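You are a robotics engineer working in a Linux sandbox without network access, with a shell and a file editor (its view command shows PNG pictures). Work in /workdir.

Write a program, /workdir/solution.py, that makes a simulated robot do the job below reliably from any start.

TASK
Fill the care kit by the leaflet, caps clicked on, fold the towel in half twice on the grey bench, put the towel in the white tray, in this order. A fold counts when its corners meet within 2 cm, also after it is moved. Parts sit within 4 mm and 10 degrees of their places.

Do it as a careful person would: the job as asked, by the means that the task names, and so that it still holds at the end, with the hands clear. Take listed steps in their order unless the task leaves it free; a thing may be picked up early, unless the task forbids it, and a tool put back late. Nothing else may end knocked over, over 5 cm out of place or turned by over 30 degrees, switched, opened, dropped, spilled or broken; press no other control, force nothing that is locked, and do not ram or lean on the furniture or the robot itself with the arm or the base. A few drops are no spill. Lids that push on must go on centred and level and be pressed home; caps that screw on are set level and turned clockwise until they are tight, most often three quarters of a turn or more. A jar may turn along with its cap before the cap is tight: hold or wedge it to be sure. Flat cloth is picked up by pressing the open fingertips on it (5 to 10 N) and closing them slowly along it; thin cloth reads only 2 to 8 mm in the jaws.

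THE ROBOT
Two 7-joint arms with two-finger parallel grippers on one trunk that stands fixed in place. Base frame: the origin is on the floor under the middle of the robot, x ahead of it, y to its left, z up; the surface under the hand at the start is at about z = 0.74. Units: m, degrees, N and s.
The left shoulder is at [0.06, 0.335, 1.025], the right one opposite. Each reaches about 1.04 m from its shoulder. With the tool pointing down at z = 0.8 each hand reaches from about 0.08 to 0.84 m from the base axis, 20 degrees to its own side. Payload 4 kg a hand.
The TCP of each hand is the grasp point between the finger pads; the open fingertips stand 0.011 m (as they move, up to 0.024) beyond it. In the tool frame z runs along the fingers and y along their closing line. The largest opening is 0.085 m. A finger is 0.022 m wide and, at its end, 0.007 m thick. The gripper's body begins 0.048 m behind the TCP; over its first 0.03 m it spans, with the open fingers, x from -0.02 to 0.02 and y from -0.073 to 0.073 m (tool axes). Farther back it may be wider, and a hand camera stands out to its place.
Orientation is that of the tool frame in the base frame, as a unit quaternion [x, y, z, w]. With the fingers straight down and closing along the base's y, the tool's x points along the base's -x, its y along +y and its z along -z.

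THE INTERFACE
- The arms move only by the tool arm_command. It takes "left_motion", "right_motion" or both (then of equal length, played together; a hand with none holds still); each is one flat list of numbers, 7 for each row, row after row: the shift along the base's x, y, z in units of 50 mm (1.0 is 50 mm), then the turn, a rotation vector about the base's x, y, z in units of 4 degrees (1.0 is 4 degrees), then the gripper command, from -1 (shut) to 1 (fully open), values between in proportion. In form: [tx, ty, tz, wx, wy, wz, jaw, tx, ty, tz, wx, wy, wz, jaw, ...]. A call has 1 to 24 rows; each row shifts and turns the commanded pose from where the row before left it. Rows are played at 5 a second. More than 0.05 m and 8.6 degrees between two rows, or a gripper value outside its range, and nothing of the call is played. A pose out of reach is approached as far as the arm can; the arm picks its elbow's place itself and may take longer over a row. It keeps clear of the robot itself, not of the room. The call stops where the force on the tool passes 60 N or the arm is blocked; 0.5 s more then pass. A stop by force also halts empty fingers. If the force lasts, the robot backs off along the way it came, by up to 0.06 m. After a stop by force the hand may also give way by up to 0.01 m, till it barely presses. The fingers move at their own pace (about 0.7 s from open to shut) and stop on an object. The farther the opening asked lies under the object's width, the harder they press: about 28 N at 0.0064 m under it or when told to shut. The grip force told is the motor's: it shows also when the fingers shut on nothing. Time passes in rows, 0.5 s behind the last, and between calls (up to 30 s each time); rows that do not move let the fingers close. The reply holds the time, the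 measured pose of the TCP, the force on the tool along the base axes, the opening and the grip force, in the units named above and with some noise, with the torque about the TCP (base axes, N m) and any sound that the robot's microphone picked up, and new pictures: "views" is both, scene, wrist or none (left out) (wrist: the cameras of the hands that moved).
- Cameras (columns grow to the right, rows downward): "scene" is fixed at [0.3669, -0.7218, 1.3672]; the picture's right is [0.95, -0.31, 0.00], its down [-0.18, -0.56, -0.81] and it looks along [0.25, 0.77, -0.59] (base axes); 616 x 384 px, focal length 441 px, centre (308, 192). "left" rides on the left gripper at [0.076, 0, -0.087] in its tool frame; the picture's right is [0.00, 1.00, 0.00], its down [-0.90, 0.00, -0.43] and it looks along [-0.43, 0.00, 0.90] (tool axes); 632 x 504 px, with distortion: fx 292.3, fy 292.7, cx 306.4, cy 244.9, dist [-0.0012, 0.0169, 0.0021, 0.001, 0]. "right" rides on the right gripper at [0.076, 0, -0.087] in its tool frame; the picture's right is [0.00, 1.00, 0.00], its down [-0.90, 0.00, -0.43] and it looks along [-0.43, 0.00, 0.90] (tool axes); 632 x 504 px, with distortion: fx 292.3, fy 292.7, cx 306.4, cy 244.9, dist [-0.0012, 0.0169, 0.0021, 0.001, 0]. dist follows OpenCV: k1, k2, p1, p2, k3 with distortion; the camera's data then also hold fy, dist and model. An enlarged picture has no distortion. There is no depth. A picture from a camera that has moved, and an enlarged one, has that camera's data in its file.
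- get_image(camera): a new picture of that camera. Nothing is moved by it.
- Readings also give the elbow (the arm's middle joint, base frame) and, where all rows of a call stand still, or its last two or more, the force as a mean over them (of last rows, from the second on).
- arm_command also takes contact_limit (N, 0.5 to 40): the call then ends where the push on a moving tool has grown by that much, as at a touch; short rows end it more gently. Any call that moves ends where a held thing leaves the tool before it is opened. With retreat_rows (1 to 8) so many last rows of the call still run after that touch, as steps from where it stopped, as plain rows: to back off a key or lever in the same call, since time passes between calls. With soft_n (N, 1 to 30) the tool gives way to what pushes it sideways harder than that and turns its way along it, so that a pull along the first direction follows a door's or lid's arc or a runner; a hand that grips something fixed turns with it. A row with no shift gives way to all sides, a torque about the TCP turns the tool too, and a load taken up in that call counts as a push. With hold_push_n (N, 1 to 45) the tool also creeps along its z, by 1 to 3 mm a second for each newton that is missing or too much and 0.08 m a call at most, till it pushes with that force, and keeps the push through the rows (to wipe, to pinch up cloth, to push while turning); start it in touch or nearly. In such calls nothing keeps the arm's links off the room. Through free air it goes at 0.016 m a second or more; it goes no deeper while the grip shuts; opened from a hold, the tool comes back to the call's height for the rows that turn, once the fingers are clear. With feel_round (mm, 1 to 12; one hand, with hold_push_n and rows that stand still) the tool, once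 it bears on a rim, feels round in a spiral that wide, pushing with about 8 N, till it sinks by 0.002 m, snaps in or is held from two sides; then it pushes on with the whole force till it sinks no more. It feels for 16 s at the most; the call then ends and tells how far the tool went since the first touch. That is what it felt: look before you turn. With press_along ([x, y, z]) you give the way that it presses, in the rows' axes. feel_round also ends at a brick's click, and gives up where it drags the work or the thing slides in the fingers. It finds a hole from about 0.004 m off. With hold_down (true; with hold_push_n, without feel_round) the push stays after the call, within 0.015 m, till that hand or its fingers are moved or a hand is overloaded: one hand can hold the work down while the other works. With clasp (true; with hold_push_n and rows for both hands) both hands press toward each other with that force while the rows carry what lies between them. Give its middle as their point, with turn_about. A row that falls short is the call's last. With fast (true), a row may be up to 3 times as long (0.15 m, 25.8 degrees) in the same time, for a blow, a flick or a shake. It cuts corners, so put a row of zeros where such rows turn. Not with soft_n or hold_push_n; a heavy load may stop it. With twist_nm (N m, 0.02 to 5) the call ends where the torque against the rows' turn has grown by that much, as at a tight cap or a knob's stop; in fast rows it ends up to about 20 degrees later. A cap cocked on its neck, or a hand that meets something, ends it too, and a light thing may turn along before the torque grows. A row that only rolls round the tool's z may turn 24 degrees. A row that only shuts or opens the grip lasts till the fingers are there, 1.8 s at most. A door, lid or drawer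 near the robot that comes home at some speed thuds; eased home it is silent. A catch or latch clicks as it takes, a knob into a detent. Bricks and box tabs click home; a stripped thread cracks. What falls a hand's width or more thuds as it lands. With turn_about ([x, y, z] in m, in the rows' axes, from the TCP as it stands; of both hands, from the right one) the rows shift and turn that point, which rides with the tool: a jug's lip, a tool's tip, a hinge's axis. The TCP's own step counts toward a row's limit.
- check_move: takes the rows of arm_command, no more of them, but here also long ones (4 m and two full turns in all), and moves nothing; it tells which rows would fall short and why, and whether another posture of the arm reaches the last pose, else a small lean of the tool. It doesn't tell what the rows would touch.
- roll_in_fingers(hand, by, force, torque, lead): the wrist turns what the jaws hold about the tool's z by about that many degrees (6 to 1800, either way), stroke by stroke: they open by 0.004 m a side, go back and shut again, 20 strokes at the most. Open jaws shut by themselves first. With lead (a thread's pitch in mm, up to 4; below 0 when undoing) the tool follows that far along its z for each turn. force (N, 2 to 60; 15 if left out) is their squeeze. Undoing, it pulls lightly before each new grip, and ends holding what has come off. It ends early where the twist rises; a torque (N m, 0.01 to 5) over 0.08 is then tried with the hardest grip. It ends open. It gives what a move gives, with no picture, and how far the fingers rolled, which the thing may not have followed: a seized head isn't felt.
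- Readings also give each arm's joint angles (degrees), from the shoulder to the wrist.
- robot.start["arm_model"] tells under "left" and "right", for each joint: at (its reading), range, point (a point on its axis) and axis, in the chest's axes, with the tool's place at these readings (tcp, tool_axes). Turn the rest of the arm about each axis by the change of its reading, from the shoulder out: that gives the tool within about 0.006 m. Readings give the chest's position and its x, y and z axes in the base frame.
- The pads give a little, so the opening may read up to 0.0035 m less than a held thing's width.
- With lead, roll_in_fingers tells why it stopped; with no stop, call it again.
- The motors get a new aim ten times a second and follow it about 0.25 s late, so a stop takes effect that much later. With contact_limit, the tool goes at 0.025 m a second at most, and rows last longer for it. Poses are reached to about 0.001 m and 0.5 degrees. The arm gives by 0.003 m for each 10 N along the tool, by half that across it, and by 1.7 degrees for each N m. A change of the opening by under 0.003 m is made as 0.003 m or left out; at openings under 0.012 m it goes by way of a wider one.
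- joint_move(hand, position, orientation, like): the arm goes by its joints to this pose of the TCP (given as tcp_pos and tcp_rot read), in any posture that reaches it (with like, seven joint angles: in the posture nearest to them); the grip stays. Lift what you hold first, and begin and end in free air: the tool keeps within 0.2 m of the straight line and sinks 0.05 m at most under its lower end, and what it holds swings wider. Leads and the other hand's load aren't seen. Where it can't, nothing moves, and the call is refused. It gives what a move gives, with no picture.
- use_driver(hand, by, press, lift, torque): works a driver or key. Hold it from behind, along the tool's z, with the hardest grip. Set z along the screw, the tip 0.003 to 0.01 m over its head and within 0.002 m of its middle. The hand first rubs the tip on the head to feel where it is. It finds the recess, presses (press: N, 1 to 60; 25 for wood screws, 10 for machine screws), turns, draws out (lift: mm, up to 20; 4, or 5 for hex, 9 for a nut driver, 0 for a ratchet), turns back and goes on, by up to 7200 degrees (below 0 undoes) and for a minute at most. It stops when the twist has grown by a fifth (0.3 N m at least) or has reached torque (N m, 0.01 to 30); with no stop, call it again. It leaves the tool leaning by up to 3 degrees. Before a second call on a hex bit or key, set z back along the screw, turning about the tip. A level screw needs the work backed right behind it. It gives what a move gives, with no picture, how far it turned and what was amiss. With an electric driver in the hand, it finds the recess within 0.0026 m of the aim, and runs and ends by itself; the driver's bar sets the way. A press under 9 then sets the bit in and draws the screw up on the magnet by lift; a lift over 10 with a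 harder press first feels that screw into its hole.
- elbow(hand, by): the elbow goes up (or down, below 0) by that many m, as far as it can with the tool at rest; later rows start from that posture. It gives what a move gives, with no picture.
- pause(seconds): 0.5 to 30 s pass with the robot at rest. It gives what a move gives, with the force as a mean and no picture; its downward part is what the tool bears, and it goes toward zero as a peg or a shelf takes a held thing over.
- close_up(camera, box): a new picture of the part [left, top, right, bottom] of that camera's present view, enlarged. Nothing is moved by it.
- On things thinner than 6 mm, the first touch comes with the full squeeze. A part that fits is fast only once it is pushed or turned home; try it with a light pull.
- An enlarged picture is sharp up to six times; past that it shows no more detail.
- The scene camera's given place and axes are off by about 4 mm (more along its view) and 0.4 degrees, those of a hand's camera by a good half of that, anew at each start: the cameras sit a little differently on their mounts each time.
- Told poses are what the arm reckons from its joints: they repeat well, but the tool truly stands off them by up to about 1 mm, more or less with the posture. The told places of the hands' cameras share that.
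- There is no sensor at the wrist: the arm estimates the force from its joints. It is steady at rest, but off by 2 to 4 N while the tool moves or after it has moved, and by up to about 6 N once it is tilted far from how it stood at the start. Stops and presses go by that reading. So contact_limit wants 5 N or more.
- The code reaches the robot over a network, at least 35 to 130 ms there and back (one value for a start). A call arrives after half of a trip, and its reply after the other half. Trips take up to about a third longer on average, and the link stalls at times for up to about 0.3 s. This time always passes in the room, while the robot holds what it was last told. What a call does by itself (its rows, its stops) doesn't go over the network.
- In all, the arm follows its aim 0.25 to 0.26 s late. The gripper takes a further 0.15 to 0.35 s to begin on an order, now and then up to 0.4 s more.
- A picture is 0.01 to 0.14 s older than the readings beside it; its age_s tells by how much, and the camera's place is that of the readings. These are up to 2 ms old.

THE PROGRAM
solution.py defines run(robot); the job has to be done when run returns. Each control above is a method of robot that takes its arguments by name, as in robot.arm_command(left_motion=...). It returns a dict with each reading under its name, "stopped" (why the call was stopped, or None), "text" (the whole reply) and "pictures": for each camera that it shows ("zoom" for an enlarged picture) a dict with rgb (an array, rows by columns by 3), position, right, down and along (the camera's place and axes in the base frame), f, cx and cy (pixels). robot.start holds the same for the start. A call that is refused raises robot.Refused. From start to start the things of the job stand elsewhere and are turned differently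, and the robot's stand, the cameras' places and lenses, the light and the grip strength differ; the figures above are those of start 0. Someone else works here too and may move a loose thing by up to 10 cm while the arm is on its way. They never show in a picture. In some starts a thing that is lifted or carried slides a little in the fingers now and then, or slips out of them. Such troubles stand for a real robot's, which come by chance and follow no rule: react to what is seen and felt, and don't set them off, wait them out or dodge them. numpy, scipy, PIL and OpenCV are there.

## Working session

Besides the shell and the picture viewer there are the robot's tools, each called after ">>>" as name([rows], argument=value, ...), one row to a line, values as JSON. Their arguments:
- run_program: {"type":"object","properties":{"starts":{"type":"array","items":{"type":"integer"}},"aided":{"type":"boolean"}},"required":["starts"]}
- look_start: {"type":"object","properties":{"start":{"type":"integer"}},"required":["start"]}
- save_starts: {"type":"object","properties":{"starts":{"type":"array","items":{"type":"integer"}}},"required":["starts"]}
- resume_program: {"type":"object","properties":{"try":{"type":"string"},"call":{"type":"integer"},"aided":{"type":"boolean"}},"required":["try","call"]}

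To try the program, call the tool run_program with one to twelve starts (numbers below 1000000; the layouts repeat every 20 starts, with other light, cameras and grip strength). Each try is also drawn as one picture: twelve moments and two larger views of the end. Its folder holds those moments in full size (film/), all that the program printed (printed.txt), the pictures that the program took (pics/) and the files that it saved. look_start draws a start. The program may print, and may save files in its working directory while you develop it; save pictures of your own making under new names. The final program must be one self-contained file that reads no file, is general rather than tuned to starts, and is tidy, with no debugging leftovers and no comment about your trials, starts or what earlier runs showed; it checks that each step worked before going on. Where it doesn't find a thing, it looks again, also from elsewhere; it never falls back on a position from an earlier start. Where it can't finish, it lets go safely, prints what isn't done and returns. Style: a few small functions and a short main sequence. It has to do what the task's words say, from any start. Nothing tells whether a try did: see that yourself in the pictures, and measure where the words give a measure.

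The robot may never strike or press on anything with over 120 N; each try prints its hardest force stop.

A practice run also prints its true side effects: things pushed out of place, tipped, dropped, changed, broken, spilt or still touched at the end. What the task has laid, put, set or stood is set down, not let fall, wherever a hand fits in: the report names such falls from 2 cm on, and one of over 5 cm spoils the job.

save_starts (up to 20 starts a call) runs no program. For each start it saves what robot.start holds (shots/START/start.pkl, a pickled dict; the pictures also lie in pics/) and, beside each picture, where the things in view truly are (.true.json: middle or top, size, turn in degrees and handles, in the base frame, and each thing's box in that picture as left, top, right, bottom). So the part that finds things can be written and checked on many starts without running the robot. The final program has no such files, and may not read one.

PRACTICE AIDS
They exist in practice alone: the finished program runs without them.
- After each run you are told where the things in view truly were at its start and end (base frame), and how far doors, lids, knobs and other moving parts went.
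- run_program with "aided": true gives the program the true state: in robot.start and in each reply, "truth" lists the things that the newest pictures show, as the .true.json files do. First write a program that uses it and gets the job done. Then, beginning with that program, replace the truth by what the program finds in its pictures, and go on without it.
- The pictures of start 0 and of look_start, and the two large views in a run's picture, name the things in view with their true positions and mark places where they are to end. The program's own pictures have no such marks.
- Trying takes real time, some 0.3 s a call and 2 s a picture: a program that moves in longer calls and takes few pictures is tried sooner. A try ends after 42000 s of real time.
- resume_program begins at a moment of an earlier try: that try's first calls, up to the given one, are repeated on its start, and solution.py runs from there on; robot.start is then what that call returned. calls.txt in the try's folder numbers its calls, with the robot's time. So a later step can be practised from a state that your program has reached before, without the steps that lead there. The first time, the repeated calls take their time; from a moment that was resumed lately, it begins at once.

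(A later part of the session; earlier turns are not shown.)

```bash
cd /workdir && ls && wc -l src/*.py
```

```text
__pycache__
build.sh
cal011.pkl
dev.py
exp_face.py
exp_flap.py
exp_fold.py
exp_fold2.py
exp_grip.py
exp_kit1.py
exp_kit2.py
exp_lay.py
exp_pat.py
exp_reach.py
exp_reach2.py
exp_reach3.py
exp_reach4.py
exp_rel.py
exp_rel2.py
exp_towel1.py
exp_towel2.py
exp_towel3.py
exp_towel4.py
exp_towel5.py
exp_towel6.py
exp_towel7.py
exp_towel8.py
exp_towel9.py
fake.py
j2.py
j3.py
jl.py
js.py
k10.py
k9.py
kd.py
kin.py
lib0.py
m1.py
m2.py
m3.py
m4.py
mont.py
old_a_base1.py
old_b_kit1.py
old_c_towel1.py
old_c_towel2.py
old_c_towel3.py
old_c_towel4.py
old_c_towel5.py
old_c_towel6.py
old_c_towel7.py
old_src8
old_src9
pe.py
pics
queue.txt
runs
shots
smoke_towel.py
sol.py
solution.py
src
start0
t1.py
t10.py
t11.py
t11b.py
t12.py
t13.py
t14.py
t15.py
t16.py
t17.py
t2.py
t3.py
t4.py
t5.py
t6.py
t7.py
t8.py
t9.py
tl.py
tl2.py
trays.json
truth.py
v1.py
v2.py
v3.py
viz
vz.py
z1.py
z2.py
  380 src/a_base.py
  482 src/b_kit.py
  221 src/c_towel.py
  494 src/d_fold.py
 1577 total
```

```bash
cd /workdir && cat src/a_base.py
```

```text
"""Fill the care kit, fold the towel twice and lay it in the tray."""
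import cv2
import numpy as np
from scipy import ndimage
from scipy.optimize import least_squares
from scipy.spatial.transform import Rotation

HANDS = ("left", "right")
SIDE = {"left": 1.0, "right": -1.0}
SHOULDER = {"left": np.array([0.06, 0.335, 1.025]), "right": np.array([0.06, -0.335, 1.025])}
WRIST_TO_TCP = 0.31
ARM_FOLDED, ARM_REACH = 0.262, 0.715
UPPER_ARM, FOREARM = 0.42, 0.315
OPEN = 0.085
BENCH_Z = 0.74
CAMERA_IN_TOOL = np.array([0.076, 0.0, -0.087])
CAMERA_PITCH = 25.5
UP = np.array([0.0, 0.0, 1.0])
FINGERS_DOWN = Rotation.from_quat([0.0, 1.0, 0.0, 0.0])
FELL_SHORT = "the arm fell short"


class Failed(Exception):
    """A step of the job cannot be finished."""


# ---------------------------------------------------------------- geometry

def unit(v):
    return np.asarray(v, float) / max(np.linalg.norm(v), 1e-9)


def heading(degrees):
    return np.array([np.cos(np.radians(degrees)), np.sin(np.radians(degrees))])


def bearing(v):
    return float(np.degrees(np.arctan2(v[1], v[0])))


def wrap(degrees):
    return (degrees + 180.0) % 360.0 - 180.0


def across(v):
    return np.array([-v[1], v[0]])


def from_frame(frame, xy):
    """Base-frame places of points that are given in a frame (x, y, yaw)."""
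    xy = np.asarray(xy, float)
    return frame[:2] + xy[..., :1] * heading(frame[2]) + xy[..., 1:2] * heading(frame[2] + 90)


def to_frame(frame, xy):
    return (np.asarray(xy)[..., :2] - frame[:2]) @ np.array([heading(frame[2]), heading(frame[2] + 90)]).T


def at_height(xy, z):
    xy = np.asarray(xy, float)[..., :2]
    return np.concatenate([xy, np.broadcast_to(z, xy.shape[:-1])[..., None]], axis=-1)


# ---------------------------------------------------------------- motion
# A pose is [x, y, z, yaw, lean x, lean y, opening]. The yaw is not wrapped, so that it also
# says which way round the wrist turns; at 180 the camera is on the far side of the hand.
# The lean is the horizontal direction, in degrees, that the fingers point to.

def pose(position, yaw, lean=(0.0, 0.0), opening=OPEN):
    return np.array([*position, yaw, *lean, opening], float)


def changed(p, shift=(0.0, 0.0, 0.0), z=None, opening=None):
    p = p.copy()
    p[:3] += shift
    p[2] = p[2] if z is None else z
    p[6] = p[6] if opening is None else opening
    return p


def rotation(p):
    lean = Rotation.from_rotvec([p[5], -p[4], 0.0], degrees=True)
    return lean * Rotation.from_euler("z", p[3], degrees=True) * FINGERS_DOWN


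def finger_length(opening):
    """How far the fingertips stand beyond the TCP; the linkage pushes them out as it shuts."""
    return np.sqrt(0.0575 ** 2 - (opening / 2 - 0.0055) ** 2) - 0.033


def easy_yaw(hand, xy):
    """The yaw at which the last joint is in the middle of its range."""
    return 180.0 + bearing(np.asarray(xy)[:2] - SHOULDER[hand][:2])


def stretch(hand, p, shifts=0.0):
    """Distance from the shoulder to the wrist, also with the pose shifted."""
    return np.linalg.norm(p[:3] + shifts - WRIST_TO_TCP * rotation(p).apply(UP) - SHOULDER[hand], axis=-1)


def at_ease(hand, p):
    """Whether the arm reaches a pose without standing its upper arm on end."""
    return ARM_FOLDED + 0.01 < stretch(hand, p) < ARM_REACH and stretch(hand, p, -UPPER_ARM * UP) > FOREARM + 0.03


def within_reach(hand, p, outward=None):
    """The pose, with the fingers leant away from the shoulder or toward it as far as the arm needs."""
    p = p.copy()
    outward = unit(p[:2] - SHOULDER[hand][:2]) if outward is None else outward
    for _ in range(45):
        p[4:6] += outward * (int(stretch(hand, p) > ARM_REACH) - int(stretch(hand, p) < ARM_FOLDED))
    return p


def rows(start, path):
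    """The rows of arm_command that lead from a pose through the poses of a path."""
    numbers = []
    for last, p in zip([start, *path], path):
        turn = (rotation(p) * rotation(last).inv()).as_rotvec(degrees=True)
        numbers += [*(p[:3] - last[:3]) / 0.05, *turn / 4, np.clip(2 * p[6] / OPEN - 1, -1, 1)]
    return [float(v) for v in numbers]


class Arms:
    """Keeps the commanded pose of both hands and turns poses into rows."""

    def __init__(self, robot):
        self.robot = robot
        self.reply = robot.start
        self.pose = {}
        self.mount = {hand: np.zeros(6) for hand in HANDS}
        for hand in HANDS:
            yaw = easy_yaw(hand, self.position(hand)) - SIDE[hand] * self.reply[hand + "_joint angles"][6]
            self.pose[hand] = pose(self.position(hand), yaw, opening=min(self.width(hand), OPEN))
            self.sync(hand)

    def position(self, hand):
        return np.array(self.reply[hand + "_tcp_pos"])

    def force(self, hand):
        return np.array(self.reply[hand + "_force"])

    def width(self, hand):
        return self.reply[hand + "_gripper_width"]

    def sync(self, hand):
        """Take the measured pose as the commanded one."""
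        old = self.pose[hand]
        turn = Rotation.from_quat(self.reply[hand + "_tcp_rot"])
        along = turn.apply(UP)
        lean = unit(along[:2]) * np.degrees(np.arccos(min(-along[2], 1.0)))
        rest = rotation(pose(UP, 0.0, lean)).inv() * turn
        yaw = -bearing(rest.apply([1.0, 0.0, 0.0]))
        self.pose[hand] = pose(self.position(hand), old[3] + wrap(yaw - old[3]), lean, old[6])

    def send(self, paths, options):
        """One call with a pose a row for each hand in paths. Returns why it did not get to their end, if so."""
        self.reply = self.robot.arm_command(**{h + "_motion": rows(self.pose[h], path) for h, path in paths.items()}, **options)
        self.pose.update({h: path[-1].copy() for h, path in paths.items()})
        why = self.reply["stopped"] or (FELL_SHORT if any(map(self.astray, paths)) else None)
        for hand in paths if why else ():
            self.sync(hand)
        return why

    def play(self, paths, **options):
        """Play paths of any length; an arm that falls short gets a second try."""
        for first in range(0, len(next(iter(paths.values()))), 24):
            part = {h: path[first:first + 24] for h, path in paths.items()}
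            why = self.send(part, options)
            if why == FELL_SHORT:
                print("   short", {h: ((self.pose[h] - path[-1])[:6] * [1000, 1000, 1000, 1, 1, 1]).round().tolist() for h, path in part.items()})
                again = self.lines([{h: path[-1] for h, path in part.items()}], 0.03, 2)
                why = self.send({h: path[:24] for h, path in again.items()}, options)
            if why:
                return why
        return None

    def astray(self, hand):
        """Whether the hand is off its commanded pose without pressing on something."""
        turn = Rotation.from_quat(self.reply[hand + "_tcp_rot"]) * rotation(self.pose[hand]).inv()
        off = np.linalg.norm(self.position(hand) - self.pose[hand][:3]) > 0.008 or turn.magnitude() > np.radians(6)
        return off and np.linalg.norm(self.force(hand)) < 9

    def lines(self, goals, step, rest):
        """Paths that go straight through the goals, each a dict of poses by hand, then stand for rest rows."""
        paths = {hand: [self.pose[hand]] for hand in goals[0]}
        for goal in goals:
            spans = [np.abs(goal[hand] - path[-1]) for hand, path in paths.items()]
            count = max(max(np.linalg.norm(s[:3]) / step, (s[3] + np.linalg.norm(s[4:6])) / 8.4) for s in spans)
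            for hand, path in paths.items():
                path += list(np.linspace(path[-1], goal[hand], max(int(np.ceil(count - 1e-6)), 1) + 1)[1:])
        return {hand: path[1:] + path[-1:] * rest for hand, path in paths.items()}

    def move(self, *goals, step=0.04, rest=0, **options):
        return self.play(self.lines(goals, step, rest), **options)

    def go(self, hand, *poses, **options):
        return self.move(*[{hand: p} for p in poses], **options)

    def reaches(self, *goals):
        """Whether the hands could go straight through the goals, eight at the most."""
        motions = {}
        for hand in goals[0]:
            nodes = [self.pose[hand]] + [goal[hand] for goal in goals]
            motions[hand + "_motion"] = rows(nodes[0], [p for a, b in zip(nodes, nodes[1:]) for p in np.linspace(a, b, 4)[1:]])
        try:
            self.checked = self.robot.check_move(**motions)["text"]
            return "short" not in self.checked
        except self.robot.Refused:
            return False

    def twisted(self, hand):
        """Whether the arm has wound itself round its shoulder or has turned its wrist over."""
        joints, p = self.reply[hand + "_joint angles"], self.pose[hand]
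        toward = -SIDE[hand] * bearing(p[:3] - WRIST_TO_TCP * rotation(p).apply(UP) - SHOULDER[hand])
        return joints[1] < 0 or abs(joints[0] - toward) > 75 or joints[5] < 0

    def untwist(self, hand, p=None):
        """If the arm is twisted, go by its joints to a pose, or to the present one, in the usual posture."""
        if not self.twisted(hand):
            return
        p = self.pose[hand] if p is None else p
        wrist = p[:3] - WRIST_TO_TCP * rotation(p).apply(UP)
        like = [-SIDE[hand] * bearing(wrist - SHOULDER[hand]) - 15, 25, -25, 100, 10, 60, SIDE[hand] * (easy_yaw(hand, wrist) - p[3])]
        print("untwist", hand, self.reply[hand + "_joint angles"])
        try:
            self.reply = self.robot.joint_move(hand=hand, position=p[:3].tolist(), orientation=rotation(p).as_quat().tolist(),
                                               like=[float(np.clip(j, -170, 170)) for j in like])
        except self.robot.Refused as why:
            print("   now refused", why)
            return
        print("   now", self.reply[hand + "_joint angles"], self.reply["t"])
        self.pose[hand] = changed(p, opening=self.pose[hand][6])
        self.sync(hand)

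    def seen(self, hand):
        """The hand's picture from the end of the last move."""
        picture = self.reply.get("pictures", {}).get(hand) or self.robot.get_image(camera=hand)["pictures"][hand]
        return remounted(picture, self.mount[hand])

    def close_up(self, hand, picture, point, half):
        """An enlarged picture of what lies within half of a point in the hand's present picture."""
        size = np.clip(half * picture["f"] / np.linalg.norm(point - picture["position"]), 40, 200) * np.array([1.25, 1.0])
        middle = np.clip(project(picture, point), size, picture["rgb"].shape[1::-1] - size)
        reply = self.robot.close_up(camera=hand, box=[int(v) for v in (*middle - size, *middle + size)])
        return remounted(reply["pictures"]["zoom"], self.mount[hand])


# ---------------------------------------------------------------- pictures

def project(picture, points):
    """Pixels of points in the base frame."""
    d = np.asarray(points, float) - picture["position"]
    depth = np.maximum(d @ picture["along"], 1e-3)
    x, y = d @ picture["right"] / depth, d @ picture["down"] / depth
    if "dist" in picture:
        k1, k2, p1, p2, k3 = picture["dist"]
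        r2 = np.minimum(x * x + y * y, 4.0)
        gain = 1 + r2 * (k1 + r2 * (k2 + r2 * k3))
        x, y = (x * gain + 2 * p1 * x * y + p2 * (r2 + 2 * x * x),
                y * gain + p1 * (r2 + 2 * y * y) + 2 * p2 * x * y)
    return np.stack([picture["cx"] + picture["f"] * x, picture["cy"] + picture.get("fy", picture["f"]) * y], axis=-1)


def triangulate(pictures, pixels, guess):
    """The point that is seen at a pixel of each picture, and by how much the lines of sight miss it."""
    def misses(point):
        return np.concatenate([(project(p, point) - pixel) / p["f"] * np.linalg.norm(guess - p["position"]) for p, pixel in zip(pictures, pixels)])

    fit = least_squares(misses, guess, method="lm")
    return fit.x, np.abs(fit.fun).max()


def sample(image, pixels, outside=0.0):
    """Values of an image at pixels (rows by columns by 2) that count from the picture's corner."""
    pixels = (pixels - 0.5).astype(np.float32)
    return cv2.remap(image, pixels[..., 0], pixels[..., 1], cv2.INTER_LINEAR,
                     borderMode=cv2.BORDER_CONSTANT, borderValue=[outside] * 4)


class Plan:
    """A square grid on a level plane; the first index runs along x, the second along y."""

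    def __init__(self, centre, half, cell, z):
        self.cell, self.z = cell, z
        self.size = 2 * int(round(half / cell)) + 1
        self.origin = np.asarray(centre, float)[:2] - cell * (self.size // 2)
        self.points = at_height(self.place(np.moveaxis(np.indices((self.size, self.size)), 0, -1)), z)

    def place(self, index):
        return self.origin + self.cell * np.asarray(index)

    def index(self, xy):
        return (np.asarray(xy)[..., :2] - self.origin) / self.cell

    def draw(self, picture, image, outside=0.0):
        return sample(image, project(picture, self.points), outside)


def remounted(picture, mount):
    """The picture with its camera shifted and turned in its own axes."""
    axes = np.array([picture["right"], picture["down"], picture["along"]])
    right, down, along = Rotation.from_rotvec(mount[3:]).as_matrix().T @ axes
    return dict(picture, position=picture["position"] + mount[:3] @ axes, right=right, down=down, along=along)


def in_view(picture, pixels):
    """Which pixels lie in the picture and clear of the fingers."""
    rows, columns = picture["rgb"].shape[:2]
    fingers = (pixels[..., 1] > picture["cy"] + 25) & ("dist" in picture)
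    return (pixels > 2).all(axis=-1) & (pixels < [columns - 2, rows - 2]).all(axis=-1) & ~fingers


def steps_seen(picture, frame, model, reach):
    """Where the steps from dark to light of a model (rows of x, y, z and the way to the light side) are seen:
    model points, pixels and normals in m a pixel. Also how many of the model's points were in view."""
    model = np.array(model)
    points = at_height(from_frame(frame, model), model[:, 2])
    outward = at_height(from_frame(frame * [0, 0, 1], model[:, 3:]), 0.0)
    offsets = np.linspace(-reach, reach, 41)
    lines = project(picture, points[:, None] + offsets[:, None] * outward[:, None])
    rise = np.gradient(sample(cv2.GaussianBlur(picture["rgb"].mean(axis=2), (0, 0), 0.7), lines), offsets, axis=1)
    peak = rise.argmax(axis=1)
    weight = np.maximum(rise - 0.5 * rise.max(axis=1, keepdims=True), 0) * (np.abs(offsets - offsets[peak, None]) < 0.0015)
    found = points + outward * (weight @ offsets / (weight.sum(axis=1) + 1e-9))[:, None]
    pixels = project(picture, found)
    tangent = project(picture, found + 0.001 * np.cross(outward, UP)) - pixels
    scale = np.linalg.norm(found - picture["position"], axis=1) / picture["f"] / (np.linalg.norm(tangent, axis=1) + 1e-9)
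    visible = in_view(picture, lines).all(axis=1)
    seen = visible & (peak > 1) & (peak < 39) & (rise.max(axis=1) > 12 * np.percentile(picture["rgb"][::8, ::8], 80))
    return model[seen, :3], pixels[seen], (tangent[:, ::-1] * [-1, 1] * scale[:, None])[seen], visible.sum()


def fit_edges(model_of, pictures, frame, mount, reach):
    """The frame of a thing with straight edges, the camera's mounting error (refined only from
    several pictures), and the share of the edges in view that agree with them."""
    steps = np.diag([0.001, 0.001, 0.4, 0.001, 0.001, 0.001, 0.003, 0.003, 0.003])[:9 if len(pictures) > 1 else 3]
    state = np.r_[frame, mount]
    for width in (reach, max(reach / 2, 0.003), 0.003, 0.002):
        edges = [steps_seen(remounted(p, state[3:]), state[:3], model_of(state[:3], p["position"]), width) for p in pictures]

        def gaps(trial):
            return 1000 * np.concatenate([
                ((project(remounted(picture, trial[3:]), at_height(from_frame(trial, model), model[:, 2])) - pixels) * normals).sum(axis=1)
                for picture, (model, pixels, normals, _) in zip(pictures, edges)])

        def misfit(change):
            trial, soft = state + change @ steps, 200 * width
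            return np.r_[soft * np.arctan(gaps(trial) / soft), 0.2 * change[:3], 500 * trial[3:6], 400 * trial[6:]]

        state = state + least_squares(misfit, np.zeros(len(steps)), max_nfev=15).x @ steps
    return state[:3], state[3:], np.sum(np.abs(gaps(state)) < 1.5) / (sum(edge[3] for edge in edges) + 15)


def bench_colour(picture):
    """The colour of the commonest plain, nearly grey surface in a picture."""
    rgb = cv2.GaussianBlur(picture["rgb"].astype(np.float32), (0, 0), 2)[::4, ::4].reshape(-1, 3) + 4
    tint = np.log(rgb[:, [0, 2]] / rgb[:, [1]])
    grey = (np.abs(tint).max(axis=1) < 0.28) & (rgb[:, 1] > 0.5 * np.percentile(rgb[:, 1], 90))
    if grey.sum() < 50:
        return np.full(3, 160.0)
    votes, *edges = np.histogram2d(*tint[grey].T, bins=56, range=[[-0.28, 0.28]] * 2)
    peak = np.unravel_index(ndimage.gaussian_filter(votes, 1.0).argmax(), votes.shape)
    mode = np.array([edge[k] + 0.005 for edge, k in zip(edges, peak)])
    return np.median(rgb[grey & (np.abs(tint - mode).max(axis=1) < 0.04)], axis=0)


def balanced(picture, white=None, blur=0.8):
    """The picture's colours relative to the bench's."""
    rgb = cv2.GaussianBlur(picture["rgb"].astype(np.float32), (0, 0), blur) + 4
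    return (rgb / (bench_colour(picture) if white is None else white)).astype(np.float32)


def view_pose(hand, target, distance, yaw, lean=0.0, off_axis=0.0, opening=OPEN):
    """A pose whose camera has the target off_axis degrees above the middle of its picture.
    The fingers lean toward the camera's side by lean degrees."""
    p = pose(UP, yaw, -lean * heading(yaw), opening)
    angle = np.radians(CAMERA_PITCH - off_axis)
    p[:3] = target - rotation(p).apply(CAMERA_IN_TOOL + distance * np.array([-np.sin(angle), 0.0, np.cos(angle)]))
    return p
```

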